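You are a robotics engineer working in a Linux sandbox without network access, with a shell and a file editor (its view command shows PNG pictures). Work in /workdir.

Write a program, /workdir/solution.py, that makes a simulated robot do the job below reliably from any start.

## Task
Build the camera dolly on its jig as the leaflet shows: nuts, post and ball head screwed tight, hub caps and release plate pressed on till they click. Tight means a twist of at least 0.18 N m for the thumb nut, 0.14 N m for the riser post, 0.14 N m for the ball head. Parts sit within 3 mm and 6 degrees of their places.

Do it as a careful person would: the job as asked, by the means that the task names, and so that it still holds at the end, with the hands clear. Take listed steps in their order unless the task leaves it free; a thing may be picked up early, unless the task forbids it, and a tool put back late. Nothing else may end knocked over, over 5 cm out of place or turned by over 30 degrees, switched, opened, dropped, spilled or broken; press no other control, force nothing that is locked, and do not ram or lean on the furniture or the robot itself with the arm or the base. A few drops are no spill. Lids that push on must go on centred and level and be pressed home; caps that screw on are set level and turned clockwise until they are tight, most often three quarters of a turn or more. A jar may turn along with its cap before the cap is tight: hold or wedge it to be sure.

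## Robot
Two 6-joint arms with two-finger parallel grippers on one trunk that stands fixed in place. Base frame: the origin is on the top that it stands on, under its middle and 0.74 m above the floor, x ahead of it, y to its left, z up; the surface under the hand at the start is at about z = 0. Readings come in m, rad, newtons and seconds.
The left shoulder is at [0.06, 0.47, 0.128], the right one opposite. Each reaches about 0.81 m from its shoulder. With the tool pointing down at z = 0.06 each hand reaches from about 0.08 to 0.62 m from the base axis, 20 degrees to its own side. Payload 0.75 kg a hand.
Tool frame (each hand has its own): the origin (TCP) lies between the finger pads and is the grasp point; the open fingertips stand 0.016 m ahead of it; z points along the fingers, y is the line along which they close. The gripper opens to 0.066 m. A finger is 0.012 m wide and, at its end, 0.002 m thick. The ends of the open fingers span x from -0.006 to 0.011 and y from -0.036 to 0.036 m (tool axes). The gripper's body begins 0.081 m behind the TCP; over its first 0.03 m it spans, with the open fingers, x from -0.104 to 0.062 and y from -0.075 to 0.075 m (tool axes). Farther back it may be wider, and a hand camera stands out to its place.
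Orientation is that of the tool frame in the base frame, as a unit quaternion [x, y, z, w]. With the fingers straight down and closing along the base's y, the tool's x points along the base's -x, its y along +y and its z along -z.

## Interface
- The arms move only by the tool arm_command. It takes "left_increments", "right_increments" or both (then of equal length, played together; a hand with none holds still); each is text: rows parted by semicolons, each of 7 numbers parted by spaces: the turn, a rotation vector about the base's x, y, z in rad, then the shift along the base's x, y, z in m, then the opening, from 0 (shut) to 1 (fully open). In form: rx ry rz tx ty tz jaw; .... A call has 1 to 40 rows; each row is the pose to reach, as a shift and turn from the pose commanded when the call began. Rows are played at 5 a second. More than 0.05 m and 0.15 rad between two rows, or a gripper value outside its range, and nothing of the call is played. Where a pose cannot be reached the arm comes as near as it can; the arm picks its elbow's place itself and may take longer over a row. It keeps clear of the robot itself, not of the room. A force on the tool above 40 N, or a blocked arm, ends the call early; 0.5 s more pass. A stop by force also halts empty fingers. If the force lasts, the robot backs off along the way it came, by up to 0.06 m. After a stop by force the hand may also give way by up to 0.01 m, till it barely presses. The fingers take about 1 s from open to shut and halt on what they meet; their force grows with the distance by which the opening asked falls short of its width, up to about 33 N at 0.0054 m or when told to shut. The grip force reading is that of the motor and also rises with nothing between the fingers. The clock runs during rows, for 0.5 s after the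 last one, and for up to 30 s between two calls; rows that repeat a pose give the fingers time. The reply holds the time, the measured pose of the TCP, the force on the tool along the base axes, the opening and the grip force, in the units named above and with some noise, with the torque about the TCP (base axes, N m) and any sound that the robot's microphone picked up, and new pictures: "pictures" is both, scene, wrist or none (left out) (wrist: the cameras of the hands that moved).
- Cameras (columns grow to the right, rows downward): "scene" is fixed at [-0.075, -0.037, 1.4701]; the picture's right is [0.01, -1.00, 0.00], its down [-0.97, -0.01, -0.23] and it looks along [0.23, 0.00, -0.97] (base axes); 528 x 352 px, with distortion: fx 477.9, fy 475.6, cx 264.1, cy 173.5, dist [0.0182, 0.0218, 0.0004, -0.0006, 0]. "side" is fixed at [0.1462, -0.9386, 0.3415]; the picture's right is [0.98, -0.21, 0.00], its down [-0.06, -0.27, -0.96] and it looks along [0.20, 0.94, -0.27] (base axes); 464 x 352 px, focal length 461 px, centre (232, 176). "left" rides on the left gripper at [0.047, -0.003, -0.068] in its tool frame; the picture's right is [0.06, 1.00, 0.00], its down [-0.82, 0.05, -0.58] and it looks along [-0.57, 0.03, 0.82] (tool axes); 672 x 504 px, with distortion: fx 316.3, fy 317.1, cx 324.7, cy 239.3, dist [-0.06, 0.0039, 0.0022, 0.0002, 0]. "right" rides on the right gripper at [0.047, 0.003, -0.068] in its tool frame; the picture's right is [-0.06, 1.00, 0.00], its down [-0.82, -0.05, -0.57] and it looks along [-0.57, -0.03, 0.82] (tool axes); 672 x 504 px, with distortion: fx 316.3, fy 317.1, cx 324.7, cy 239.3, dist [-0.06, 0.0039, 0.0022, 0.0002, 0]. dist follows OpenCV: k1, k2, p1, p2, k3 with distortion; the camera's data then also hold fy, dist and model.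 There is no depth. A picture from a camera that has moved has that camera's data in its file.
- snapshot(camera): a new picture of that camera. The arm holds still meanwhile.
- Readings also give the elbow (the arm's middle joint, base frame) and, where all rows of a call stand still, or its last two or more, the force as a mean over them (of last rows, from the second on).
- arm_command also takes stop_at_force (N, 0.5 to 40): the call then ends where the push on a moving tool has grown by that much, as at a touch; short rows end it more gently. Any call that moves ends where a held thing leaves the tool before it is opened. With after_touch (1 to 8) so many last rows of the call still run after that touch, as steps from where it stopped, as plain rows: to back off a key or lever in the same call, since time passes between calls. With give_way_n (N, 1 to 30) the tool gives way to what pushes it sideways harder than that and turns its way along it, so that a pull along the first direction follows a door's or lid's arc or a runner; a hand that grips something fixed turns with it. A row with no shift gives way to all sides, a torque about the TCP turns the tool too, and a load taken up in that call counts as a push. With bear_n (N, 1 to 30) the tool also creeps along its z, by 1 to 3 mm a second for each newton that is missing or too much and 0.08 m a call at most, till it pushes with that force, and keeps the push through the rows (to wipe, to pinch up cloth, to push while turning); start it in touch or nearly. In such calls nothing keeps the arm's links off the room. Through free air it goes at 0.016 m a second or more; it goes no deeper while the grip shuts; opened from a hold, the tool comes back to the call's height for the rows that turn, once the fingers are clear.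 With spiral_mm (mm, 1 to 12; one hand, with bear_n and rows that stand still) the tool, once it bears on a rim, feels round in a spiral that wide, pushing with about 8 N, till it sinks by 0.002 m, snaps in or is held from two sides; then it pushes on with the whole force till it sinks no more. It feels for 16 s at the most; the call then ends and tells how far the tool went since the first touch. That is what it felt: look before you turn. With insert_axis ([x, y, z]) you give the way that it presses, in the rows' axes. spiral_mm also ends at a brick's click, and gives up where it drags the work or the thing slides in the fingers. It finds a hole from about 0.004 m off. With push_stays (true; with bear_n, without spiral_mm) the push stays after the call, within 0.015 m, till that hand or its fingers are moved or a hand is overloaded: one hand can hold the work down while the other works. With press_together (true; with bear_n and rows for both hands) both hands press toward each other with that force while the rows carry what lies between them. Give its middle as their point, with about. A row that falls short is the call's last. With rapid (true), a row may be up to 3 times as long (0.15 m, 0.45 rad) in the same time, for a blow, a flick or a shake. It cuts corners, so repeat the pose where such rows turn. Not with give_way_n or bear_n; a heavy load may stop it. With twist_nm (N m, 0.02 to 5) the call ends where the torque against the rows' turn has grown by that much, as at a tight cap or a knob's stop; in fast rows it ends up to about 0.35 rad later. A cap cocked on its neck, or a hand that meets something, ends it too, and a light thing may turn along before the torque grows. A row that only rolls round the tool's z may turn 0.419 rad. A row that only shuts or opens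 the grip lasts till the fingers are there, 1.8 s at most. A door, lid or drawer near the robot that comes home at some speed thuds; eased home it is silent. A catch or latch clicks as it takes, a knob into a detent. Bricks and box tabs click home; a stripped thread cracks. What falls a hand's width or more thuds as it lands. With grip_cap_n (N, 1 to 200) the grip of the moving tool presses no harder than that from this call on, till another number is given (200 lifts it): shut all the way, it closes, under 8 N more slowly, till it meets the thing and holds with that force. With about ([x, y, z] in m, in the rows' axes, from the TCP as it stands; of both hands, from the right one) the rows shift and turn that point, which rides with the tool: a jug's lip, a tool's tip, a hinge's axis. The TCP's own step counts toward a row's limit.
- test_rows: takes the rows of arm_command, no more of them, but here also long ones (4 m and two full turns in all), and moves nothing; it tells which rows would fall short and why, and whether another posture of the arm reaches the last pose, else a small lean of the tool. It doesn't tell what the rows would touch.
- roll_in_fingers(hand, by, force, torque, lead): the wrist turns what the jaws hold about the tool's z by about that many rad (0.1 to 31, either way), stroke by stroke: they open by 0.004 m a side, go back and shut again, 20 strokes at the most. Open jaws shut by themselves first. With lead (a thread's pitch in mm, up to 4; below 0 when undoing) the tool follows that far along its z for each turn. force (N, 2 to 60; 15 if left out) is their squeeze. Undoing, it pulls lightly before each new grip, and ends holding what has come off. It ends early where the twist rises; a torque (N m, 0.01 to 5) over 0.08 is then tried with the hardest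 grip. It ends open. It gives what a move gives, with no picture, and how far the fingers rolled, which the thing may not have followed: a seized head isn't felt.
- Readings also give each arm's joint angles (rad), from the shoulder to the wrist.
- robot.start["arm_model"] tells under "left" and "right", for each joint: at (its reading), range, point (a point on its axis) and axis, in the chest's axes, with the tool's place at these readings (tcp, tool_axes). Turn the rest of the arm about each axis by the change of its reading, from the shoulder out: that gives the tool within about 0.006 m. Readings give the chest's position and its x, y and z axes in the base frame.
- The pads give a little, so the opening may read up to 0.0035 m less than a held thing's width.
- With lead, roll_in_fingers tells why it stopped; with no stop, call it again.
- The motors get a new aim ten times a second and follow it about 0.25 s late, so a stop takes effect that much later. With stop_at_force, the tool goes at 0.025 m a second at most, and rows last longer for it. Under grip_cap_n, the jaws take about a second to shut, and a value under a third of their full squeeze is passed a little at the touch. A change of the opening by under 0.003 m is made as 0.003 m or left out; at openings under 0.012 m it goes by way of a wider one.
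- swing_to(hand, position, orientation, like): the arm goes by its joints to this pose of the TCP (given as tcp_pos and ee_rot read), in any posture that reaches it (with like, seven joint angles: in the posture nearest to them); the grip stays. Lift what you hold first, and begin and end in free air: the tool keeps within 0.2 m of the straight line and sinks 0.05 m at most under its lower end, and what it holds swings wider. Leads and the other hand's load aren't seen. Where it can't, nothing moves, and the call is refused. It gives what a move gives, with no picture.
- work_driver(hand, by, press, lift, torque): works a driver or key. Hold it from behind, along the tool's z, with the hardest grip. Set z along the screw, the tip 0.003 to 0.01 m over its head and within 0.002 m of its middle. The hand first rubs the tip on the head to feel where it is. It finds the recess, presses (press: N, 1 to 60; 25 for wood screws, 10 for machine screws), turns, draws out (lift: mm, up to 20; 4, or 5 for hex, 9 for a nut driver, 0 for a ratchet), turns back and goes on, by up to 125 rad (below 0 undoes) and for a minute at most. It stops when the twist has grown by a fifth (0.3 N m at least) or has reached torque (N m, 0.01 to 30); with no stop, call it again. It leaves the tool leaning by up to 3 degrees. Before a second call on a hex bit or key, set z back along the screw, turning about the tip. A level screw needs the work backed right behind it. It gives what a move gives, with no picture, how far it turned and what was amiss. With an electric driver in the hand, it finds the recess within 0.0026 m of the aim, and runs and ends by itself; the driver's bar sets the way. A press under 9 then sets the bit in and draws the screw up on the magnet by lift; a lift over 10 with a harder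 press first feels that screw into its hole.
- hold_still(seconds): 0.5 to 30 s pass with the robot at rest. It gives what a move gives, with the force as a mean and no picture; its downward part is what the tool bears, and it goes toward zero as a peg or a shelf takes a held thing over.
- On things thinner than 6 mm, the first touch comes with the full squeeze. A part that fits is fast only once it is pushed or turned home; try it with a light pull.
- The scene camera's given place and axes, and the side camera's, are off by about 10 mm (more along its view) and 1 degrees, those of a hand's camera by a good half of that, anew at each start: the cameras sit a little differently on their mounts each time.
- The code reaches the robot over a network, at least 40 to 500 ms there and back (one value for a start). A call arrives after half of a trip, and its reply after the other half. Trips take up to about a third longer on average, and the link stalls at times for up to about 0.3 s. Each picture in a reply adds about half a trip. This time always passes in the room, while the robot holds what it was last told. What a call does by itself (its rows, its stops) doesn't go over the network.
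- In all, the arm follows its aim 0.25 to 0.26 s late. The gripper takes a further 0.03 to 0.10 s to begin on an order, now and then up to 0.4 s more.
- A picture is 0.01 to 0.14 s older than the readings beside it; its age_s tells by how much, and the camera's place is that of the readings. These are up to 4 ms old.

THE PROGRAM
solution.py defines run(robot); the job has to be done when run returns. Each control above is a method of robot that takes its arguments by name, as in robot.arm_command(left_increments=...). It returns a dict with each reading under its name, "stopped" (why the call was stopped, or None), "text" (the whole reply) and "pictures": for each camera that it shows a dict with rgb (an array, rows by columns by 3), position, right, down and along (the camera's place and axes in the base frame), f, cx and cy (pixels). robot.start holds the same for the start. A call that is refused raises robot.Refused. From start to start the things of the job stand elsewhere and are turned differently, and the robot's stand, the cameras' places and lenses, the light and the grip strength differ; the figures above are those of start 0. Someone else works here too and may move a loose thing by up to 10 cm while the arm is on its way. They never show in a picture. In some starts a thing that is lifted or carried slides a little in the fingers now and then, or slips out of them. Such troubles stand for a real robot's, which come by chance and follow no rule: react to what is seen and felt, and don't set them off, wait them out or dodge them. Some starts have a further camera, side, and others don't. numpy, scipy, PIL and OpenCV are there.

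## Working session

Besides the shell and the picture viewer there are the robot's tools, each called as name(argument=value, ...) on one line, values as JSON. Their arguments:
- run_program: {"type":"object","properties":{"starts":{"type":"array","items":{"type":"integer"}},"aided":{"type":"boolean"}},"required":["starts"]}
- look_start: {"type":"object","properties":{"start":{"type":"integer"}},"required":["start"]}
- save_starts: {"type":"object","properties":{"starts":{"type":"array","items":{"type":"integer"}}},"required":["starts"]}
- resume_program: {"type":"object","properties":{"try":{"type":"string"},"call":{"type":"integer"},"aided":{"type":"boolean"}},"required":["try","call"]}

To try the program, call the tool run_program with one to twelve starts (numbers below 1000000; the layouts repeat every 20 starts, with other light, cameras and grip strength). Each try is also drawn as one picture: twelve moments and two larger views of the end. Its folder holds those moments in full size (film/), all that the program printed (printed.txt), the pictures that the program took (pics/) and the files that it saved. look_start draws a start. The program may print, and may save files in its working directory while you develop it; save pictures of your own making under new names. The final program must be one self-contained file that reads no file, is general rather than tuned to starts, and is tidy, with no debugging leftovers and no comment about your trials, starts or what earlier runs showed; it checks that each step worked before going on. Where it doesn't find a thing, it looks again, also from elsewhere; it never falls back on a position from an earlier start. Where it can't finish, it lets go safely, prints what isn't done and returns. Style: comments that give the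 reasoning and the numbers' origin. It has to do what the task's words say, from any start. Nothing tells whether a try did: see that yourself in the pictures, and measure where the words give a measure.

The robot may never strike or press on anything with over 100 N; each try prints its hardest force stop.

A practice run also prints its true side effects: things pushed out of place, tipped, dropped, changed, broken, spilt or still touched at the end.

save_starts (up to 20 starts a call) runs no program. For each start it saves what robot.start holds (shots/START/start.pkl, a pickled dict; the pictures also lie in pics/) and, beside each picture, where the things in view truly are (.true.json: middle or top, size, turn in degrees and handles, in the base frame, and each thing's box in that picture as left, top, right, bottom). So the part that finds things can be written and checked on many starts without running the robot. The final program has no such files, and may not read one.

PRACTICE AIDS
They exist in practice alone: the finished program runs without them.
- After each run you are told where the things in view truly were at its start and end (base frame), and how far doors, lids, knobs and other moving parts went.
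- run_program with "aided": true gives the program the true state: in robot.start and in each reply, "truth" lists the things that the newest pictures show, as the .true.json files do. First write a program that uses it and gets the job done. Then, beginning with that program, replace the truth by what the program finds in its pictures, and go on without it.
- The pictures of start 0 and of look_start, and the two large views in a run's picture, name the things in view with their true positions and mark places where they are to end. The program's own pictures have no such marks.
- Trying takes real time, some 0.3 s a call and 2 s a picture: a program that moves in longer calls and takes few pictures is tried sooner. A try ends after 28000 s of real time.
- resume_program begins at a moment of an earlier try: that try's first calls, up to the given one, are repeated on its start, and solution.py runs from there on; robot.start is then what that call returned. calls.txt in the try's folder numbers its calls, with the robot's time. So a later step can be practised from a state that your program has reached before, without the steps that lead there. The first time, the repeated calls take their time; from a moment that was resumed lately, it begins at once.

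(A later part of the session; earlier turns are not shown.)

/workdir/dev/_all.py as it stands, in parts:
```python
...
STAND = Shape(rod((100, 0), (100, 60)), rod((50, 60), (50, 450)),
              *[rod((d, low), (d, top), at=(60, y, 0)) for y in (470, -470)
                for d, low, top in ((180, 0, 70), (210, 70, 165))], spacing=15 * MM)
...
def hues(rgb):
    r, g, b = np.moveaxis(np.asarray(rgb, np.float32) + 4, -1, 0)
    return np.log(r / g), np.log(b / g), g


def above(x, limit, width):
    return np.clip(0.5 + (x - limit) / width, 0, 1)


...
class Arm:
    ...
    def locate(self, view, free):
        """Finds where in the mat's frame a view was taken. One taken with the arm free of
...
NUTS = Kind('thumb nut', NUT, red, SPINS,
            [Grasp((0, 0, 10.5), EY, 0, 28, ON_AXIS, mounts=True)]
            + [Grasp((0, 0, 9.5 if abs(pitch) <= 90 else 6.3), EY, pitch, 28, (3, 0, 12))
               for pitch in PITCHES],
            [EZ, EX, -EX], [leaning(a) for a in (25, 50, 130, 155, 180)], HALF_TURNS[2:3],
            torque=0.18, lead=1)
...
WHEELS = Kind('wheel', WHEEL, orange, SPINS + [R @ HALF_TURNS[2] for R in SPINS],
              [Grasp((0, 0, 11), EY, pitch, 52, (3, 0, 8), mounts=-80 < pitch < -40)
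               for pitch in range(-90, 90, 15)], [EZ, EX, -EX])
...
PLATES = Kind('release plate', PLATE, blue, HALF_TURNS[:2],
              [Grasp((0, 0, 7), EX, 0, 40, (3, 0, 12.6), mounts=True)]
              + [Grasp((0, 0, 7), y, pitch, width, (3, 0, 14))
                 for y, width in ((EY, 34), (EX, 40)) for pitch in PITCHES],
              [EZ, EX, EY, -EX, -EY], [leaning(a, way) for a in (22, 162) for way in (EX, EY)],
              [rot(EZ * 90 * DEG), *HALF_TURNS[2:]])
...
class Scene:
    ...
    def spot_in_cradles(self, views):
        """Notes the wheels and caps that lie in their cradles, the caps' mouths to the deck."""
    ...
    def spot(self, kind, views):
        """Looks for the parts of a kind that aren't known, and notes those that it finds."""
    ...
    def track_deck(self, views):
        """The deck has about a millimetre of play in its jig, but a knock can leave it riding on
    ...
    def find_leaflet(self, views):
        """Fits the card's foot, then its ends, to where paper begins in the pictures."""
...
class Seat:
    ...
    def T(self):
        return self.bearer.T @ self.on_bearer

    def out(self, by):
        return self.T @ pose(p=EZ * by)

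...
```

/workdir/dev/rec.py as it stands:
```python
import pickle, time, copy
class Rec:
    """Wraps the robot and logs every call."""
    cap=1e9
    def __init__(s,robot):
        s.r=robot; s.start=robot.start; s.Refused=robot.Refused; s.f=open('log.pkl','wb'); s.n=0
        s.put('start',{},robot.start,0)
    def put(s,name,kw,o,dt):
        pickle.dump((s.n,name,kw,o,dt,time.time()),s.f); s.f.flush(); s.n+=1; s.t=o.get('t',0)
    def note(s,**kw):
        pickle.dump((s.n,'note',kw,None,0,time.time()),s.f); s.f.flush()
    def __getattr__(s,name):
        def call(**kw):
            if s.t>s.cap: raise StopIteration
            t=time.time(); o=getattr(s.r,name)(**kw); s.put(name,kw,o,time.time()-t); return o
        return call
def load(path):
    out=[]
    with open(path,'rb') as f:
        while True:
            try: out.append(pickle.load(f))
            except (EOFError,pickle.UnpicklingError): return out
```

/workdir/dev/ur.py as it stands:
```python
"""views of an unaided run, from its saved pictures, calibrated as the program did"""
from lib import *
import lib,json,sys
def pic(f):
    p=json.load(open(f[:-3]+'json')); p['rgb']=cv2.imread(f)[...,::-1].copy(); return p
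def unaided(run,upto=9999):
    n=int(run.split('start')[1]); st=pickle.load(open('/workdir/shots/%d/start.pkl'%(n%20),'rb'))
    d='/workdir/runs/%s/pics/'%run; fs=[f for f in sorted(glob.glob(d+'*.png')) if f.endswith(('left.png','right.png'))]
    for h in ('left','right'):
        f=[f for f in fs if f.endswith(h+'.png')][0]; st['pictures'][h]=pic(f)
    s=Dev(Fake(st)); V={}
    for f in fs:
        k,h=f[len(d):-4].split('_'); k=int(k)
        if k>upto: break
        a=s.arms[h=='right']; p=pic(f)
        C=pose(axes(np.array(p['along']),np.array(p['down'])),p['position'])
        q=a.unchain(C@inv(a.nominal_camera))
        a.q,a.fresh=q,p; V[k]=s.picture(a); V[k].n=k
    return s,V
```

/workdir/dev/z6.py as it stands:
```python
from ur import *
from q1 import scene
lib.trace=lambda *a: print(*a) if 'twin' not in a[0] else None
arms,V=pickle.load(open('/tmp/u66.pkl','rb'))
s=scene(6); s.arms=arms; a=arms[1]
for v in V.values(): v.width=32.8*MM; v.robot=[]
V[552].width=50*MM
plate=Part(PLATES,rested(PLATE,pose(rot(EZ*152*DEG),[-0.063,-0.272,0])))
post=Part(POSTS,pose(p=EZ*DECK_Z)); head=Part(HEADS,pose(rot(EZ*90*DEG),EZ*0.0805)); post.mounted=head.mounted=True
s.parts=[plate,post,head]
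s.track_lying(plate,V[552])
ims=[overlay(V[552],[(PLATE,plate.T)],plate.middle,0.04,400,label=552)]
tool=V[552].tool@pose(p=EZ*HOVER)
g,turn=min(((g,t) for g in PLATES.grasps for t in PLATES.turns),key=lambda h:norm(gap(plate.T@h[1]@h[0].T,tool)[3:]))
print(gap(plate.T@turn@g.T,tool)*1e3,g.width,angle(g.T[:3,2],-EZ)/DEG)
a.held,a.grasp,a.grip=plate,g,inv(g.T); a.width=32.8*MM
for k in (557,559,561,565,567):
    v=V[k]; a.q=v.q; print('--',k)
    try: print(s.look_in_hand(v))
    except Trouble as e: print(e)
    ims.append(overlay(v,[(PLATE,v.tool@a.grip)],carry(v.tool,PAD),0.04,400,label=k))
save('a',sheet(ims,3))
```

```bash
cd /workdir/dev; ls; cat lib.py | head -80; ls ../runs | tr '\n' ' '; nproc
```

```text
F.pkl
__pycache__
_all.py
c1.py
c2.py
c3.py
c4.py
c5.py
cam.py
cl.py
cs.py
d1.py
d2.py
e1.py
e2.py
e21.py
e22.py
e23.py
e24.py
e25.py
e3.py
e4.py
e5.py
ed.py
f1.py
f2.py
final.py
fr.py
fr2.py
fr3.py
fr4.py
g1.py
g2.py
g3.py
g4.py
g5.py
grid.py
k1.py
k2.py
k3.py
k4.py
k5.py
kin.py
l1.py
lib.py
m1.py
m2.py
m3.py
m4.py
m5.py
mk.py
n1.py
n2.py
n3.py
n4.py
n5.py
n6.py
n7.py
os.sh
p1.py
p2.py
p3.py
p6.py
p7.py
p8.py
pv.py
q1.py
q2.py
rec.py
rp.py
rt.py
sc.py
shape0.py
sim.py
sol_025.py
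spd.py
stub.py
t1.py
t2.py
t21.py
t22.py
t23.py
t24.py
t25.py
t26.py
t27.py
t3.py
tr.sh
tt.py
ur.py
x1.py
xp.py
y1.py
y2.py
y3.py
y4.py
y5.py
z1.py
z2.py
z3.py
z4.py
z5.py
z6.py
z7.py
z8.py
import glob,os
exec(compile(''.join(open(f).read() for f in sorted(glob.glob(os.environ.get('SRC','/workdir/src')+'/[a-y]_*.py'))),'/workdir/dev/_all.py','exec'))
open('/workdir/dev/_all.py','w').write(''.join(open(f).read() for f in sorted(glob.glob(os.environ.get('SRC','/workdir/src')+'/[a-y]_*.py'))))
import pickle, time
from rec import Rec, load
from cam import save, sheet
np.set_printoptions(precision=2,suppress=True,linewidth=200,floatmode='fixed')
class Fake:
    def __init__(s,start): s.start=start
def replay(path, final=True):
    """views of a log, located with the calibration"""
    log=load(path); st=log[0][3]
    arms={h:Arm(Fake(st),h) for h in ('left','right')}; views=[]
    for n,name,kw,o,dt,tm in log:
        if name=='note':
            if views: views[-1].notes.update(kw)
            continue
        if o is None or 'left_tcp_pos' not in o: continue
        for h,a in arms.items():
            a.take(o)
        for h,a in arms.items():
            if h in (o.get('pictures') or {}):
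                v=a.locate(o['pictures'][h],True); v.n=n; v.notes={}; v.q=a.q; v.truth=o.get('truth'); v.qs={k:b.q for k,b in arms.items()}; v.widths={k:b.width for k,b in arms.items()}; views.append(v)
    if final:
        for v in views:
            exp=v.arm.camera_model(v.q)[0]; v.miss=gap(v.T,exp)
            v.T=exp; L=v.grid_points()
            if L is not None and v.on_grid: v.fit_grid(*L[:2],np.diag(MODEL_ERROR**2))
            v.tool=v.T@inv(v.arm.camera)
    return arms,views
def overlay(v,items,p=None,half=0.05,px=500,gamma=0.6,label=''):
    if p is None: im=v.rgb.copy(); k=1; M=np.eye(3)[:2]
    else:
        p=np.array(p,float); c=v.project(p); d=norm(p-v.T[:3,3]); r=half/d*v.f; k=px/2/r
        M=np.array([[k,0,px/2-c[0]*k],[0,k,px/2-c[1]*k]])
        im=cv2.warpAffine(v.rgb,M,(px,px),flags=cv2.INTER_CUBIC)
    im=(255*(im/255.)**gamma).astype(np.uint8)
    for sh,T in items:
        P=carry(T,sh.points[sh.contour(carry(inv(T),v.T[:3,3]))[0]]); P=P[in_sight(v,P)]
        for u in v.project(P)*k+M[:,2]:
            if np.abs(u).max()<5000: cv2.circle(im,(int(u[0]*16),int(u[1]*16)),12,(0,255,255),-1,cv2.LINE_AA,4)
    cv2.putText(im,str(label),(5,22),0,0.6,(255,255,0),2); return im
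def keep(name,im): cv2.imwrite(name+'.png',np.ascontiguousarray(im[...,::-1]))

_tf=[None,None]
def trace(*a):
    if _tf[0] is None: return
    r=_tf[1]; print('[%d %.0f]'%(r.n-1,r.t),*a,file=_tf[0]); _tf[0].flush()
def begin(robot):
    r=Rec(robot); _tf[:]=open('trace.txt','w'),r; return r

def picture_of(view,shape,T,label):
    if _tf[0] is None: return
    _tf.append(0); p=carry(T,shape.middle); im=overlay(view,[(shape,T)],p,max(0.028,shape.radius*1.15),300,label='%d %s'%(_tf[1].n-1,label))
    cv2.imwrite('o%03d.jpg'%(len(_tf)-2),np.ascontiguousarray(im[...,::-1]))

def note(arm):
    if _tf[0] is None: return
    _tf[1].note(arm=arm.name,aim=arm.aim.copy(),q=arm.q.copy())
    ex=[l for l in arm.reply['text'].split('\n') if l.startswith('heard')]
    if ex: trace('   ',ex)
def checkpoint(s,name):
    """saves the program's state so that a resumed try can go on from here"""
    r=s.arms[0].robot
    for a in s.arms: a.robot=None
    with open(name+'.ck','wb') as f: _Pk(f).dump((r.n,s))
    for a in s.arms: a.robot=r
    trace('== checkpoint',name,'call',r.n-1)
def _consts():
    c={}
    for k in [*COUNTS,DECKS]:
        c[k.name]=k; c[k.name+'/shape']=k.shape
        for i,g in enumerate(k.grasps): c['%s/%d'%(k.name,i)]=g
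    return c
class _Pk(pickle.Pickler):
    ids=None
    def persistent_id(s,o):
        if s.ids is None: s.ids={id(v):k for k,v in _consts().items()}
        return s.ids.get(id(o))
class _Un(pickle.Unpickler):
003_start0 004_start0 004_start2 004_start5 005_start0 006_start0 007_start0 008_start0 009_start0 010_start0 011_start0 012_start0 012_start1 012_start10 012_start14 012_start15 012_start17 012_start2 012_start3 013_start0 014_start0 015_start0 015_start18 015_start6 016_start0 016_start1 016_start10 016_start11 016_start14 016_start15 016_start17 016_start18 016_start2 016_start22 016_start3 016_start7 017_start0 017_start14 017_start17 017_start18 017_start2 017_start7 018_start0 018_start14 018_start17 018_start18 018_start2 018_start7 019_start0 019_start1 019_start10 019_start11 019_start14 019_start15 019_start17 019_start18 019_start2 019_start22 019_start3 019_start7 020_start0 020_start1 020_start10 020_start11 020_start14 020_start15 020_start17 020_start18 020_start2 020_start3 020_start5 020_start7 021_start20 021_start21 021_start22 021_start24 021_start26 021_start28 021_start29 021_start30 021_start31 021_start32 021_start33 021_start37 022_start43 022_start44 022_start45 022_start47 022_start48 022_start49 022_start50 022_start54 022_start55 022_start56 022_start58 022_start59 023_start1 023_start17 023_start22 023_start29 023_start31 023_start37 023_start43 023_start44 023_start48 023_start50 023_start56 023_start59 024_start59 025_start60 025_start61 025_start62 025_start63 025_start64 025_start65 025_start66 025_start67 025_start68 025_start69 025_start70 025_start71 2
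```

```bash
cd /workdir; sed -n 330,720p src/i_build.py
```

```text
            if grip != FULL_GRIP:
                arm.expect(arm.play([arm.aim], grip_cap_n=grip))
            if self.slide_on(arm, seat, way.turn):
                return
        self.draw_off(arm, seat)
        self.failures[arm, arm.grasp] += 1
        raise Trouble(f'the {part.kind.name} does not go on')

    # -- screwing -----------------------------------------------------------------------------

    def regrip(self, arm, seat):
        """Opens the fingers, rolls them back as far as the part's shape lets, and shuts them
        about the stud's axis again."""
        part, arm.held = arm.held, None
        square, axis = not part.kind.round, seat.T[:3, 2]
        out = max(seat.stop - part.kind.lead * seat.spun / 2 / np.pi, 0)
        part.T = seat.out(out) @ seat.turn(part.T)
        back = arm.roll(arm.q) + ROLL_END
        back = back // (np.pi / 2) * np.pi / 2 if square else back
        R = turn_onto(arm.tool()[:3, 2], -axis) @ arm.tool()[:3, :3]
        # The fingers hold it a little nearer to its foot while it is still high on the thread,
        # which leaves them room for error both ways.
        at = seat.out(out / 2 + arm.grasp.T[2, 3])[:3, 3]
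        tool, tolerance = arm.leaned(pose(rot(axis * back) @ R, at), 4.5 * DEG), 1.6 * MM + out / 3
        wide = OPEN if square else arm.grasp.width + 12 * MM
        arm.set_jaw(wide)
        # Swept round where they are, the fingers would catch on an axle or on a part's corners.
        above = pose(R, at + axis * (18 if square else 5) * MM)
        arm.slide((arm.leaned(above, 5.5 * DEG), 4 * MM))
        trace('   above', gap(arm.tool(), above)[:3] * 1e3)
        arm.expect(arm.roll_to(arm.roll(arm.q) - back, QUICK_ROLL))
        arm.slide((tool, 4 * MM))
        for _ in range(3):
            arm.settle(tool, 1.8 * MM, tolerance)
            trace('   regrip', gap(arm.tool(), tool) * 1e3, arm.force, 'bend %.2f' % (arm.q[2] - arm.crook))
            arm.set_jaw(0, grip_cap_n=FIRM_GRIP)
            trace('   w %.1f' % (arm.width * 1e3), gap(arm.tool(), tool)[:3] * 1e3, arm.force, '%.2f' % arm.twist)
            # The square clamp's two widths differ by 3.3 mm.
            if (abs(arm.width - arm.grasp.width) < (6.5 if square else 4.5) * MM
                    and abs(gap(tool, arm.tool())[:3] @ axis) < tolerance + 1.5 * MM):
                arm.held, arm.grip = part, inv(arm.tool()) @ part.T
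                return
            arm.set_jaw(wide)
        self.back_off(arm)
        raise Trouble(f'the {part.kind.name} cannot be gripped on its stud')

    def bear_down(self, arm, seat, grip):
        """A light push keeps the deck down in its jig and lets the hand follow the thread."""
        arm.expect(arm.play([arm.aim_to_push(-7 * seat.T[:3, 2])], grip_cap_n=grip))

    def short_of_square(self, arm):
        """Whether the ball head, whose clamp the pads lie flat on, has a few degrees to go to
        stand square with the deck."""
        x, y, _ = arm.tool()[:3, 1] @ self.deck.T[:3, :3]
        trace('   square %.1f' % ((np.arctan2(y, x) / DEG + 45) % 90 - 45))
        return 2 * DEG < np.arctan2(y, x) % (np.pi / 2) < 9 * DEG

    def tighten(self, arm, seat, step, friction):
        """Turns on by steps until the torque is beyond the one asked by well over the noise
        (0.03 N m a reading) of its last two or its last four readings. Returns if it got there
        before the fingers began to roll off the part."""
        if arm.roll(arm.q) > ROLL_END - 13 * step:
            self.regrip(arm, seat)
        self.bear_down(arm, seat, FULL_GRIP)
        start, width, twists, asked = arm.roll(arm.q), arm.width, [0, 0, 0], seat.kind.torque
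        while len(twists) < 15 and arm.width > width - 1.5 * MM:
            arm.expect(arm.roll_to(arm.roll(arm.aim) + step, step))
            twists.append(arm.twist - friction)
            trace('   tighten %.3f lag %.3f twist %.2f' % (arm.roll(arm.q), arm.roll(arm.aim - arm.q), arm.twist))
            tight = np.mean(twists[-2:]) > 1.45 * asked or np.mean(twists[-4:]) > 1.3 * asked
            if tight and not (seat.kind is HEADS and self.short_of_square(arm)):
                return True
        seat.spun += arm.roll(arm.q) - start
        if np.mean(twists[-4:]) > 1.2 * asked:      # a weak grip slips at about this torque
            return True
        self.regrip(arm, seat)
        return False

    def screw(self, arm, seat):
        """Turns the part down in strokes until it is snug, and tightens it. Returns if that took
        about as many turns as the thread has."""
        kind, idle_twists = seat.kind, [0.04]       # the wrist's own friction, as it usually is
        whole = 2 * np.pi * seat.stop / kind.lead
        # Once a part is snug, its torque rises by about 0.5 N m a rad. A stop on torque acts a
        # quarter of a second late, so the last tenth of the thread is turned slowly.
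        slow, step = (0.14, 0.07) if kind is NUTS else (0.1, 0.05)
        # Strokes that the part evidently didn't follow (it is seen to 1.5 mm) don't count.
        sunk = seat.stop - seat.offset(arm.held.T)[1] + 1.5 * MM
        seat.spun = np.clip(2 * np.pi * sunk / kind.lead, 0, seat.spun)
        most = max(seat.spun, whole) + 3 * np.pi
        for _ in range(16):
            if seat.spun > most:
                break
            if arm.roll(arm.q) > ROLL_END - 0.4:
                self.regrip(arm, seat)
            self.bear_down(arm, seat, FIRM_GRIP)
            start, free = arm.roll(arm.q), 0.91 * whole - seat.spun
            if free > 0.4:
                stop = arm.roll_to(min(start + free, ROLL_END), QUICK_ROLL, twist_nm=0.14)
            else:
                stop = arm.roll_to(ROLL_END, slow, twist_nm=0.1)
            seat.spun += arm.roll(arm.q) - start
            trace('  stroke %.2f to %.2f twist %.2f spun %.1f' % (start, arm.roll(arm.q), arm.twist, seat.spun), bool(stop), arm.force, 'w %.1f' % (arm.width * 1e3), 'out %.1f' % (seat.offset(arm.held.T)[1] * 1e3))
            if not stop:
                idle_twists.append(arm.twist)
            elif 'torque' not in stop:
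                arm.expect(stop)
            elif self.tighten(arm, seat, step, np.clip(np.median(idle_twists), 0.04, 0.1)):
                return seat.spun > 0.85 * whole
        raise Trouble(f'the {kind.name} does not get tight')

    # -- pressing -----------------------------------------------------------------------------

    def play_together(self, aims):
        """Takes each arm to its aim, in one call. Returns if that was stopped."""
        first, *others = aims
        rows = {name: text for arm, aim in aims.items()
                for name, text in arm.rows([(arm.aim + aim) / 2, aim, aim]).items()}
        first.call('arm_command', **rows, pictures='none')
        for arm in others:
            arm.take(first.reply)
        return any([arm.arrive(aim) for arm, aim in aims.items()])

    def press(self, directions):
        """Has each arm push its way, harder and harder, until there is a click. The last push
        runs into the robot's own stop, which lets a little more force through for a moment."""
        starts = {arm: arm.tool() for arm in directions}
        forces = dict.fromkeys(directions, 12.0)
        for left in range(9, 0, -1):
            if self.clicked or any(norm(gap(arm.tool(), T)[:3]) > 10 * MM
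                                   for arm, T in starts.items()):
                break
            stop = self.play_together({arm: arm.aim_to_push(way * forces[arm])
                                       for arm, way in directions.items()})
            for arm in directions:
                trace('   press', arm.name, '%.0f' % forces[arm], gap(arm.tool(), starts[arm]) * 1e3, arm.force, self.clicked, 'w %.1f' % (arm.width * 1e3))
                forces[arm] += 12 if left == 2 else min(7, HARDEST_PUSH - norm(arm.force))
            if stop:
                break
        self.play_together({arm: arm.aim_for(arm.q, 0) for arm in directions})

    def press_cap(self, arm, seat):
        """The push that a cap takes would slide the mat, so the other hand pushes back, with a
        fingertip each side of the far wheel's hub."""
        brace, outward, axle = self.other(arm), seat.T[:3, 2], seat.bearer.seat.bearer
        # The axle may have been pushed along since it was seen; the wheels' faces keep their span.
        face = seat.T[:3, 3] + unit(axle.middle - seat.T[:3, 3]) * 2 * (PIN_ROOT + HUB_WIDTH)
        R = axes(unit(outward - 1.2 * EZ), np.cross(outward, EZ))
        R = R if R[2, 0] > 0 else R @ rot(EZ * np.pi)
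        tool = pose(R, face - R @ np.array([9, 0, 16]) * MM)
        brace.jaw = 26 * MM
        self.travel(brace, shifted(tool, -outward * 25 * MM))
        try:
            brace.slide((shifted(tool, outward * 2 * MM), 5 * MM))
            trace('  braced', gap(brace.tool(), tool) * 1e3, brace.force)
            self.press({arm: -outward, brace: outward})
        finally:
            brace.slide((shifted(tool, -outward * 25 * MM), 8 * MM))

    def press_plate(self, arm, part):
        """Gripping fingers would land on the clamp's stops, so the plate is pressed from above,
        with a fingertip each side of its screw."""
        top, tip = carry(part.T, EZ * 9 * MM), np.array([3, 0, 16]) * MM

        def effort(tool):
            q = arm.solve(tool, 0.2)
            return np.inf if q is None else np.abs(q - arm.q).max()

        tool = min((arm.leaned(pose(R, top - R @ tip), 4 * DEG, tip) for R in SPINS @ DOWN),
                   key=effort)
        arm.jaw = 18 * MM
        arm.slide((arm.leaned(shifted(tool, EZ * 14 * MM)), 6 * MM),
                  (shifted(tool, -EZ * 3 * MM), 4 * MM))
        trace('  on plate', gap(arm.tool(), tool) * 1e3, arm.force, self.clicked)
        self.press({arm: -EZ})
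        self.back_off(arm)

    # -- the job ------------------------------------------------------------------------------

    def inspect(self, seat, view, good):
        """Checks how a part sits. Two more views are taken before it is given up."""
        part = seat.part
        if self.look_on_seat(seat, [view]) and good(part):
            return
        if not self.look_on_seat(seat, [view, *self.look_round(part.middle, 0.15)]):
            self.lose(part)
        if not good(part):
            seat.occupy(part if seat.bears(part) else None)
            raise Trouble(f'the {part.kind.name} is not home')

    def review(self, seat):
        """Looks afresh at a seat, and at whether a part that has gone missing is on it."""
        kind, views = seat.kind, self.look_round(seat.out(seat.entry / 2)[:3, 3], 0.16)
        if not views:
            return
        if seat.part:
            if self.look_on_seat(seat, views) and not seat.bears(seat.part):
                seat.occupy(None)
        elif self.missing(kind):
            part = Part(kind, seat.out(seat.stop))
            self.parts.append(part)
            seat.occupy(part)
            if not (self.look_on_seat(seat, views, 0.55) and seat.bears(part)):
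                self.parts.remove(part)
                seat.occupy(None)
        else:
            self.look_at_seat(seat, views)

    def put_on(self, seat, arms):
        """Marks the part as mounted if it has clicked, has come tight at the end of its thread,
        or is seen to be home."""
        kind, arm = seat.kind, self.fetch(seat, arms)
        part = arm.held
        self.insert(arm, seat)
        if kind.torque:
            part.mounted = self.screw(arm, seat)
        elif kind is CAPS and not self.clicked:
            self.press_cap(arm, seat)
        view = self.let_go(arm)
        if kind is PLATES and not self.clicked:
            self.inspect(seat, view, seat.rests)
            self.press_plate(arm, part)
        if kind in (CAPS, PLATES) and not self.clicked:
            raise Trouble(f'the {kind.name} did not click')
        if not (part.mounted or self.clicked):
            self.inspect(seat, view, seat.is_home)
        part.mounted = True

    def mount(self, seat, arms):
        """Puts a part on a seat and makes it fast, starting anew after trouble. Returns it."""
        kind, attempts, doubt = seat.kind, 12, False
        self.avoided.clear()
        for arm in self.arms:
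            arm.clicked = False
        while True:
            holder = next((arm for arm in self.arms if arm.held), None)
            if holder and (self.clicked or seat.bears(holder.held)):
                seat.occupy(holder.held)
            part = seat.part
            if part and not holder and (part.mounted or self.clicked and kind in (CAPS, PLATES)):
                part.T = seat.T @ seat.turn(part.T) if kind is HEADS else seat.T
                part.mounted = True
                return part
            if attempts < -2 * bool(holder):
                raise Trouble(f'the {kind.name} could not be put on')
            try:
                if holder:
                    self.empty_hand(holder)
                elif doubt:
                    doubt = False
                    self.review(seat)
                else:
                    doubt = True
                    self.put_on(seat, arms)
            except Trouble as trouble:
                print(f'{kind.name}: {trouble}')
                trace('TROUBLE', trouble)
                attempts -= 1

    def build(self):
        """The leaflet's steps. The far seats come first, as fewer parts can be got to them."""
        deck, ends, across = self.deck, (STUD_X, -STUD_X), rot(EZ * 90 * DEG)
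        axles = [self.mount(Seat(AXLES, deck, pose(across, [x, 0, CHANNEL_Z]), 27.5), self.arms)
                 for x in ends]
        for x in ends:
            self.mount(Seat(NUTS, deck, pose(p=[x, 0, CHANNEL_Z + 16 * MM]), 11.5, 6.5), self.arms)
        wheels = []
        for axle, arm in itertools.product(axles, self.arms):
            outward = EX * arm.side
            T = pose(axes(outward, EY), outward * PIN_ROOT + EZ * (PIN_Z - CHANNEL_Z))
            wheels.append((self.mount(Seat(WHEELS, axle, T, 32.3), [arm]), arm))
        for wheel, arm in wheels:
            self.mount(Seat(CAPS, wheel, pose(p=EZ * HUB_WIDTH), 10, 3), [arm])
        post = self.mount(Seat(POSTS, deck, pose(p=EZ * DECK_Z), 8.5, 4.8), self.arms)
        # The leaflet shows the clamp lying across the deck. The head comes tight 1 to 10 degrees
        # short of three whole turns, so it is set on a little clockwise of that.
        ahead = rot(-EZ * 3 * DEG) @ across
        head = self.mount(Seat(HEADS, post, pose(ahead, EZ * 36 * MM), 8, 4.8), self.arms)
        self.mount(Seat(PLATES, head, pose(p=EZ * 52.5 * MM), 5.5, 4.5), self.arms)

    def withdraw(self):
        """Leaves both hands open and clear of the work."""
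        for arm in self.arms:
            try:
                if arm.held and not arm.held.seat:      # no spot was found to set it down
                    self.park(arm)
                    drop = gap(rested(arm.held.shape, arm.held.T), arm.held.T)[:3]
                    with contextlib.suppress(Trouble):      # a touch ends the move early
                        arm.slide((shifted(arm.tool(), drop), 5 * MM), stop_at_force=TOUCH)
                if arm.held:
                    self.let_go(arm)
                arm.jaw = OPEN
                self.park(arm)
            except Trouble as trouble:
                print(trouble)


def run(robot):
    builder = Builder(robot)
    try:
        builder.survey()
        builder.build()
    except Trouble as trouble:
        missing = collections.Counter(COUNTS) - collections.Counter(
            part.kind for part in builder.parts if part.mounted)
        print(f'Stopped, as {trouble}. Not mounted:',
              ', '.join(f'{count} x {kind.name}' for kind, count in missing.items()))
    builder.withdraw()
```

```bash
cd /workdir/dev; cat z8.py | head -30; ls ../runs/025_start60/pics | head -20; cat > r1.py <<'EOF'
# plate spotting on the survey pictures of unaided runs, with the old and the new tint
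from ur import *
import sys
def old(rgb):
    a, b, level = hues(rgb)
    tan = above(a, -0.06, 0.06) * above(-a, -0.45, 0.08) * above(level, 60, 20)
    return np.maximum(above(b - a, -0.03, 0.1) * above(b, -0.07, 0.1), 0.5 * tan)
for run in sys.argv[1:]:
    d='/workdir/runs/%s/pics/'%run; fs=[f for f in sorted(glob.glob(d+'*.png')) if f.endswith(('left.png','right.png'))]
    ks=sorted({int(f[len(d):].split('_')[0]) for f in fs})
    s,V=unaided(run,ks[12])
    views=[V[k] for k in ks[1:13]]
    for v in views:
        if not v.on_grid: v.arm.locate(v,True)
        v.robot=[(STAND,v.arm.base)]
    s.find_leaflet(views); s.track_deck(views); s.spot_in_cradles(views)
    for kind in (WHEELS,NUTS): s.spot(kind,views)
    base=list(s.parts); out=[]
    for t in (old,blue):
        s.parts=list(base); s.decoys=[]; PLATES.tint=t
        f=sorted(s.spot(PLATES,views),key=lambda f:-f[0])
        out.append(' '.join('%.2f %s %s'%(sc,np.round(p.middle*1e3,1),np.round(p.T[2,:3],2)) for sc,p in f[:2]))
    print(run,'\n   old',out[0],'\n   new',out[1],flush=True)
EOF
(timeout 560 python3 r1.py 025_start60 025_start61 025_start62 025_start63 025_start64 025_start65 025_start66 025_start67 025_start68 025_start69 > /tmp/r1a.txt 2>&1 &) ; timeout 560 python3 r1.py 025_start70 025_start71 021_start32 021_start33 022_start54 022_start55 022_start56 021_start37 022_start58 022_start59 > /tmp/r1b.txt 2>&1; sleep 5; cat /tmp/r1a.txt /tmp/r1b.txt
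```

```text
exec(open('z6.py').read().split('for k in (557')[0])
for k in (552,557,559,565):
    v=V[k]; T=plate.T if k==552 else v.tool@inv(g.T)
    for p in ([0,10,9],[0,-10,9],[10,10,9],[-10,-10,9]):
        x,y=v.project(carry(T,np.array(p)*MM)).astype(int); print(k,v.smooth[y,x],np.array(hues(v.smooth[y,x])),end=' | ')
    print()
000_left.json
000_left.png
000_right.json
000_right.png
000_scene.json
000_scene.png
000_side.json
000_side.png
007_left.json
007_left.png
008_left.json
008_left.png
009_left.json
009_left.png
011_left.json
011_left.png
012_left.json
012_left.png
014_left.json
014_left.png
025_start60 
   old 0.75 [-167.50 -173.60    7.30] [0.00 0.00 1.00] 0.40 [-83.50 466.50  15.90] [0.12 0.99 0.11] 
   new 0.78 [-167.50 -173.60    7.30] [0.00 0.00 1.00] 0.42 [-83.60 466.80  15.30] [-0.12 -0.99  0.11]
025_start61 
   old 0.75 [-172.60 -102.40    7.30] [0.00 0.00 1.00] 0.75 [-172.60 -102.40    7.20] [0.00 0.00 1.00] 
   new 0.78 [-172.60 -102.40    7.30] [0.00 0.00 1.00] 0.78 [-172.60 -102.40    7.30] [0.00 0.00 1.00]
025_start70 
   old 0.83 [-149.80 -296.10   17.00] [0.26 0.33 0.91] 
   new 0.83 [-149.80 -296.10   17.10] [0.26 0.33 0.91] 0.39 [-84.00 468.30  12.70] [0.03 0.99 0.11]
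025_start71 
   old 0.81 [-149.50 -359.40   18.00] [-0.24  0.36  0.90] 
   new 0.82 [-149.50 -359.50   18.00] [-0.24  0.36  0.90] 0.39 [-78.00 471.70  18.40] [-0.09 -0.99 -0.10]
Traceback (most recent call last):
  File "/workdir/dev/r1.py", line 11, in <module>
    s,V=unaided(run,ks[12])
                    ~~^^^^
IndexError: list index out of range
```

```bash
cd /workdir/dev; ls ../runs/021_start32 | head -8; ls ../runs/022_start54 | head; ls ../runs/022_start54/pics | wc -l; sleep 200; cat /tmp/r1a.txt
```

```text
c00.ck
c01.ck
c02.ck
c03.ck
c04.ck
c05.ck
c06.ck
c07.ck
calls.txt
film.png
printed.txt
solution.py
0
025_start60 
   old 0.75 [-167.50 -173.60    7.30] [0.00 0.00 1.00] 0.40 [-83.50 466.50  15.90] [0.12 0.99 0.11] 
   new 0.78 [-167.50 -173.60    7.30] [0.00 0.00 1.00] 0.42 [-83.60 466.80  15.30] [-0.12 -0.99  0.11]
025_start61 
   old 0.75 [-172.60 -102.40    7.30] [0.00 0.00 1.00] 0.75 [-172.60 -102.40    7.20] [0.00 0.00 1.00] 
   new 0.78 [-172.60 -102.40    7.30] [0.00 0.00 1.00] 0.78 [-172.60 -102.40    7.30] [0.00 0.00 1.00]
025_start62 
   old 0.84 [-115.40  -81.50   18.40] [0.00 0.00 1.00] 
   new 0.84 [-115.40  -81.50   18.40] [0.00 0.00 1.00]
025_start63 
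   old 0.85 [ -74.40 -272.80   18.20] [-0.00  0.00  1.00] 
   new 0.85 [ -74.40 -272.80   18.20] [-0.00  0.00  1.00] 0.40 [-79.00 481.10  13.40] [ 0.08  0.99 -0.12]
025_start64 
   old 0.84 [-125.60 -373.30   18.20] [0.00 0.00 1.00] 
   new 0.84 [-125.60 -373.30   18.20] [0.00 0.00 1.00] 0.39 [-78.70 468.00  13.60] [ 0.03 -0.99 -0.12]
025_start65 
   old 0.84 [-134.50  -75.60   18.30] [-0.00  0.00  1.00] 
   new 0.84 [-134.50  -75.60   18.30] [0.00 0.00 1.00] 0.38 [-119.10  468.40   12.00] [-0.09  0.98 -0.20]
025_start66 
   old 0.84 [ -63.40 -271.80   18.20] [0.00 0.00 1.00] 
   new 0.84 [ -63.40 -271.80   18.20] [0.00 0.00 1.00] 0.42 [-118.30  466.20   17.40] [-0.04  0.97 -0.24]
025_start67 
   old 0.82 [-165.40 -239.20   13.70] [-0.14 -0.19  0.97] 
   new 0.83 [-165.40 -239.20   13.70] [-0.14 -0.19  0.97] 0.39 [-125.20  467.00   10.60] [-0.97  0.11  0.21]
025_start68 
   old 0.82 [ -72.50 -279.80   18.20] [0.00 0.00 1.00] 0.38 [-82.10 468.50  22.80] [0.97 0.15 0.19] 
   new 0.82 [ -72.50 -279.80   18.20] [0.00 0.00 1.00] 0.39 [-82.00 468.40  22.90] [-0.97 -0.15  0.19]
025_start69 
   old 0.76 [-174.50 -129.50    7.30] [-0.00  0.00  1.00] 0.76 [-174.40 -129.50    7.30] [-0.00  0.00  1.00] 
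   new 0.78 [-174.50 -129.50    7.30] [-0.00  0.00  1.00] 0.78 [-174.50 -129.50    7.30] [-0.00  0.00  1.00]
ls: cannot access '../runs/022_start54/pics': No such file or directory
```

```bash
cd /workdir; cat runs/025_start61/printed.txt; tail -40 runs/025_start61/calls.txt | cut -c1-150; ls runs/023_start1 | head -40; cat runs/023_start1/printed.txt; grep -n "TROUBLE" runs/023_start1/trace.txt
```

```text
ball head: the ball head is not where it was
release plate: there is no clear way
release plate: there is no clear way
release plate: there is no clear way
527 1075.9 s arm_command
528 1078.1 s arm_command
529 1078.9 s swing_to
530 1079.9 s arm_command
531 1080.9 s arm_command
532 1082.3 s arm_command
533 1083.2 s swing_to
534 1084.6 s arm_command
535 1087.2 s arm_command
536 1090.9 s arm_command
537 1094.5 s arm_command
538 1101.0 s arm_command
539 1102.1 s swing_to
540 1103.1 s arm_command
541 1105.3 s arm_command
542 1106.7 s arm_command
543 1107.5 s swing_to
544 1109.5 s arm_command
545 1112.7 s arm_command
546 1116.4 s arm_command
547 1124.0 s arm_command
548 1125.1 s swing_to
549 1127.1 s arm_command
550 1128.5 s arm_command
551 1130.0 s arm_command
552 1135.6 s arm_command
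553 1137.3 s swing_to
554 1139.2 s arm_command
555 1140.6 s arm_command
556 1142.6 s arm_command
557 1144.4 s swing_to
558 1147.0 s arm_command
559 1148.2 s arm_command
560 1149.4 s arm_command
561 1150.6 s arm_command
562 1151.8 s arm_command
563 1153.0 s arm_command
564 1153.8 s swing_to
565 1155.8 s arm_command
566 1159.4 s arm_command
c00.ck
c01.ck
c02.ck
c03.ck
c04.ck
c05.ck
c06.ck
c07.ck
c08.ck
c09.ck
c10.ck
c11.ck
c12.ck
c13.ck
c14.ck
calls.txt
film.png
o001.jpg
o002.jpg
o003.jpg
o004.jpg
o005.jpg
o006.jpg
o007.jpg
o008.jpg
o009.jpg
o010.jpg
o011.jpg
o012.jpg
o013.jpg
o014.jpg
o015.jpg
o016.jpg
o017.jpg
o018.jpg
o019.jpg
o020.jpg
o021.jpg
o022.jpg
o023.jpg
ball head: the ball head does not go on
release plate: there is no clear way
release plate: there is no clear way
release plate: there is no clear way
mounted 15 t 1436 calls 697 cpu 84
809:[599 1240] TROUBLE the ball head does not go on
874:[664 1364] TROUBLE there is no clear way
875:[665 1366] TROUBLE there is no clear way
876:[666 1369] TROUBLE there is no clear way
```

```bash
cd /workdir; cat src/h_plan.py; sed -n 80,140p dev/lib.py
```

```text
# ---------------------------------------------------------------------------------------------
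# Planning: which hand takes a part how, and where it is set down to be taken anew
# ---------------------------------------------------------------------------------------------

# A way to hold a part where it is. turn is the part's symmetry that the grasp is used with, and
# slack is how far each finger stands off before it closes.
Way = collections.namedtuple('Way', 'cost arm grasp turn tool slack')
# What it costs to get a part onto its seat from some hold, and where it is set down next, if so.
Onward = collections.namedtuple('Onward', 'cost place')
SET_DOWN_COST = 4
HOVER = 45 * MM
SPOTS = [np.array([x, y * s, 0]) * MM for s in (1, -1) for x, y in [(-118, 55), (0, 105)] + [
    (x, y) for x in (-110, -42, 0, 55, 105) for y in (115, 185, 275, 340) if x or y > 200]]


class Seat:
    """A part's place: its pose on its bearer, how far out from there (mm) the two first meet,
    and how far out it still is when it has slid on and has to be screwed or pressed. part is the
    one that is on it, if any, and spun is how far that has been screwed (rad)."""

    def __init__(self, kind, bearer, T, entry, stop=0.0):
        self.kind, self.bearer, self.on_bearer = kind, bearer, T
        self.entry, self.stop = entry * MM, stop * MM
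        self.part, self.spun = None, 0.0

    def occupy(self, part):
        """Notes that a part, or none, is on the seat."""
        if self.part:
            self.part.seat = None
        self.part = part
        if part:
            part.seat = self

    @property
    def T(self):
        return self.bearer.T @ self.on_bearer

    def out(self, by):
        return self.T @ pose(p=EZ * by)

    def turn(self, T):
        """The turn with which a part that is about at T would sit squarely."""
        D, middle = inv(self.T) @ T, self.kind.shape.middle
        if not (self.kind.round or self.kind.torque):
            return min(self.kind.turns, key=lambda turn: norm(gap(turn, D)[3:]))
        R = turn_onto(D[:3, 2], EZ * np.sign(D[2, 2])) @ D[:3, :3]
        return pose(R, middle - R @ middle)

    def offset(self, T):
        """How far a part's pose is off the seat's axis, out along it, and askew."""
        D = inv(self.T) @ T
        if self.kind.reversible and D[2, 2] < 0:
            D = D @ self.kind.turns[-1]
        return norm(D[:2, 3]), D[2, 3], angle(D[:3, 2], EZ)

    def bears(self, part):
        """Whether a part is some of the way on. None can be too far on, however it looks."""
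        off, out, askew = self.offset(part.T)
        return off < 3.5 * MM and -8 * MM < out < self.entry - 1.5 * MM and askew < 12 * DEG

    def rests(self, part):
        """Whether a part lies squarely on the seat, if perhaps not down in it."""
        off, out, askew = self.offset(part.T)
        return off < 2 * MM and out < self.entry + 1.5 * MM and askew < 10 * DEG

    def is_home(self, part):
        """The task allows 3 mm and 6 degrees."""
        off, out, askew = self.offset(part.T)
        return self.bears(part) and max(off, out) < 2.5 * MM and askew < 5.5 * DEG


class Planner(Scene):
    def backed(self, arm, tool, by=HOVER, lean=12 * DEG):
        T = shifted(tool, -tool[:3, 2] * by)
        return arm.leaned(T, lean if arm.solve(T) is not None else 12 * DEG)

    def strain(self, arm, tool, lean):
        """The tool's pose, leaned if need be, and how awkward it is; None if out of reach."""
        leaned = arm.leaned(tool, lean)
        q = arm.solve(leaned, 0.15)
        if q is None or q[2] < arm.crook + 0.22:
            return None
        margins = np.r_[q - arm.limits[:, 0], arm.limits[:, 1] - q, q[4] - 0.2, q[2] - arm.crook]
        return leaned, (20 * angle(leaned[:3, 2], tool[:3, 2]) + 0.1 * abs(q[5])
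                        + 8 * np.sum(np.maximum(0.6 - margins, 0) ** 2))

    def elbow_room(self, arm, grasp, tool, things):
        """The slack that leaves the fingers most room on their way in, and that room."""
        poses = [arm.solve(self.backed(arm, tool, by)) for by in (0, 12 * MM, 27 * MM, HOVER)]
        best = (0, 0)
        for slack in (5 * MM, 3.5 * MM, 2 * MM) if all(q is not None for q in poses) else ():
            room = slack
            for q in poses:
                if room > best[1]:
                    room = self.room(arm.body(q, min(grasp.width + 2 * slack, OPEN)), things,
                                     room, 4 * MM)
            best = max(best, (slack, room), key=lambda b: b[1])
            if room == slack:
                break
        # Nor may the fingers close on something else, such as a cradle's rails.
        shut = self.room(fingers(tool, grasp.width), things, 3 * MM, 4 * MM) if best[1] else 0
        return best[0], min(best[1], shut + 2 * MM) if shut > 0 else 0

    def way(self, arm, grasp, part, poses, limit=np.inf, seat=None):
        """The best way to hold a part with a grasp at any of the (turn, pose) given, or None."""
        options, best, screw = [], None, seat and part.kind.torque
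        for turn, T in poses:
            tool = T @ grasp.T
            tilt = np.arccos(np.clip(-tool[2, 2], -1, 1))
            cost = grasp.cost + (tilt / (35 * DEG)) ** 2 + 6 * tool[2, 1] ** 2
            cost += self.failures[arm, grasp] ** 2      # each failure of a hold counts for more
            if seat and part.kind in (HEADS, PLATES):
                # These jam if the hand has to lean, so two degrees of that are worth a handover.
                cost += 3 * angle(arm.leaned(tool)[:3, 2], tool[:3, 2]) / DEG
            level = abs(tool[2, 1]) < 0.6 or grasp.tip is not None
            if tilt < STEEPEST and level and cost < limit:
                reach = self.strain(arm, tool, (2.5 if screw else 4) * DEG)
                if reach and screw:     # the first stroke must be long enough to catch the thread
                    roll = arm.roll(arm.solve(reach[0]))
                    reach = (reach[0], reach[1] + 0.5 * (roll + 3)) if roll < 0 else None
                if reach:
                    options.append((cost + reach[1], turn, reach[0]))
        # The grasps for mounting from above are made to pass close over the bearer.
        skimmed = seat.bearer.shape if seat and seat.T[2, 2] > 0.7 else None
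        things = [(shape, T) for shape, T in self.obstacles(arm, part, other_arm=False)
                  if shape is not skimmed] if options else []
        for cost, turn, tool in sorted(options, key=lambda option: option[0]):
            if cost < limit:
                slack, room = self.elbow_room(arm, grasp, tool, things)
                cost += (5 - room / MM) ** 2 / 3
                if room > 0.3 * MM and cost < limit:
                    best, limit = Way(cost, arm, grasp, turn, tool, slack), cost
        return best

    def way_at(self, arm, grasp, part, T, limit=np.inf, setting_down=False):
        poses = [(turn, T @ turn) for turn in part.kind.turns]
        if setting_down and grasp.tip is not None:
            poses = [(turn, rested(part.shape, T @ grasp.tip)) for turn, T in poses]
        return self.way(arm, grasp, part, poses, limit)

    def way_on(self, arm, grasp, part, seat):
        poses = [(turn, seat.T @ turn) for turn in part.kind.turns]
        return self.way(arm, grasp, part, poses, seat=seat) if grasp.mounts else None

    def plan_in_place(self, seat, arms):
        """Like plan, for taking hold anew of the part that is on a seat (and so on its axis)."""
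        part = seat.part
        part.T = seat.out(np.clip(seat.offset(part.T)[1], 0, seat.entry)) @ seat.turn(part.T)
        poses = [(turn, part.T @ turn) for turn in part.kind.turns]
        ways = [self.way(arm, grasp, part, poses, seat=seat)
                for arm in arms for grasp in part.kind.grasps if grasp.mounts]
        way = min(filter(None, ways), default=None, key=lambda way: way.cost)
        return way and (part, way, None)

    def places(self, part, rests):
        """Poses on free spots of the mat in which a part can be set down."""
        things = self.obstacles(self.arms[0], part, other_arm=False)
        places = [rested(part.shape, pose(R, spot - R @ part.shape.middle))
                  for spot in SPOTS if all(norm(spot - p) > 0.04 for p in self.avoided)
                  for up in rests for R in part.kind.lying(up, 8)]
        return [part.kind.levelled(T) for T in places
                if np.all(np.abs(carry(T, part.shape.corners)[:, :2]) < MAT_HALF - 5 * MM)
                and self.room([(part.shape, T)], things, 12 * MM, 13 * MM) >= 12 * MM]

    def via_set_down(self, part, onward, rests, holds):
        """What each of the holds costs if the part is set down and then goes on as in onward."""
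        places = []
        for T in self.places(part, rests):
            cost = np.inf
            for (arm, grasp), rest in sorted(onward.items(), key=lambda item: item[1].cost):
                way = self.way_at(arm, grasp, part, T, cost - rest.cost)
                cost = way.cost + rest.cost if way else cost
            # The middle of the mat is where a part that falls is least likely to be lost.
            places.append(Onward(cost + SET_DOWN_COST + 2 * norm(T[:2, 3]), T))
        found = {}
        for cost, T in sorted(places, key=lambda place: place.cost):
            for arm, grasp in holds if cost < np.inf else ():
                limit = found[arm, grasp].cost - 0.5 if (arm, grasp) in found else np.inf
                way = self.way_at(arm, grasp, part, T, limit - cost, True)
                if way:
                    found[arm, grasp] = Onward(cost + way.cost, T)
        return found

    def plan(self, seat, parts, arms):
        """The part to take for a seat, the way to take it, and where to set it down, if at all;
        or None."""
        kind = seat.kind
        holds = list(itertools.product(self.arms, kind.grasps))
        picks, plans = {}, []
        for part in parts:
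            part.T = kind.levelled(part.T)
            ways = [self.way_at(*hold, part, part.T) for hold in holds]
            picks[part] = {(way.arm, way.grasp): way for way in ways if way}
        for set_downs in range(3):
            for part in parts:
                ways = [self.way_on(*hold, part, seat) for hold in holds if hold[0] in arms]
                onward = {(way.arm, way.grasp): Onward(way.cost, None) for way in ways if way}
                if set_downs == 2:
                    onward = self.via_set_down(part, onward, kind.rests[:1], holds)
                if set_downs:
                    onward = self.via_set_down(part, onward, kind.rests if set_downs == 2
                                               else kind.rests[:1], picks[part])
                # A part beside the jig goes first, before others are mounted over it.
                urge = 3 * (abs(part.middle[1]) < 0.11)
                plans += [(way.cost + onward[hold].cost - urge,
                           set_downs, part, way, onward[hold].place)
                          for hold, way in picks[part].items() if hold in onward]
            best = min(plans, key=lambda plan: plan[0], default=None)
            if best and best[0] < (9, 30, np.inf)[set_downs]:
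                trace('plan', kind.name, best[1], '%.1f' % best[0], best[3].arm.name, 'pick %.1f slack %.1f tilt %.0f' % (best[3].cost, best[3].slack * 1e3, angle(best[3].tool[:3, 2], -EZ) / DEG), best[2].middle * 1e3, None if best[4] is None else best[4][:3, 3] * 1e3)
                return best[2:]
        return None
class _Un(pickle.Unpickler):
    def persistent_load(s,k): return _consts().get(k)
def restore(path,robot=None):
    n,s=_Un(open(path,'rb')).load()
    if robot is not None:
        robot.n=n
        for a in s.arms: a.robot=robot
    return s
class Dev(Builder):
    upto=99; only=None; count=0
    def mount(s,seat,arms):
        s.count+=1
        if s.only is not None and s.count-1 not in s.only:
            p=Part(seat.kind,seat.T); p.seat=seat; return p
        for p in s.parts:
            if p.mounted and p.kind is seat.kind and seat.offset(p.T)[0]<0.006 and abs(seat.offset(p.T)[1])<0.006: return p
        k=sum(p.mounted for p in s.parts)
        if k>=s.upto: raise StopIteration
        checkpoint(s,'c%02d'%k)
        return Builder.mount(s,seat,arms)
def main(robot,ck=None,upto=99,only=None,cap=1e9,cls=None):
    import traceback
    robot=begin(robot); robot.cap=cap
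    try:
        if ck: s=restore(ck,robot)
        else: s=(cls or Dev)(robot); s.survey()
        s.upto=upto; s.only=only; s.count=0; s.build()
        s.withdraw()
    except StopIteration: pass
    except Exception as e:
        trace(traceback.format_exc()); print('END',repr(e)[:200])
    print('mounted',sum(p.mounted for p in s.parts),'t %.0f calls %d cpu %.0f'%(robot.t,robot.n,time.process_time()))
def views_of(run):
    """all views of a run, located as the program did (with the scene object)"""
    log=load('/workdir/runs/'+run+'/log.pkl'); s=Dev(Fake(log[0][3])); V={}
    for n,name,kw,o,dt,tm in log:
        if o is None: continue
        for a in s.arms: a.take(o)
        for a in s.arms:
            if a.fresh is not None: v=s.picture(a); v.n=n; V[n if n else a.name]=v
    return s,V
```

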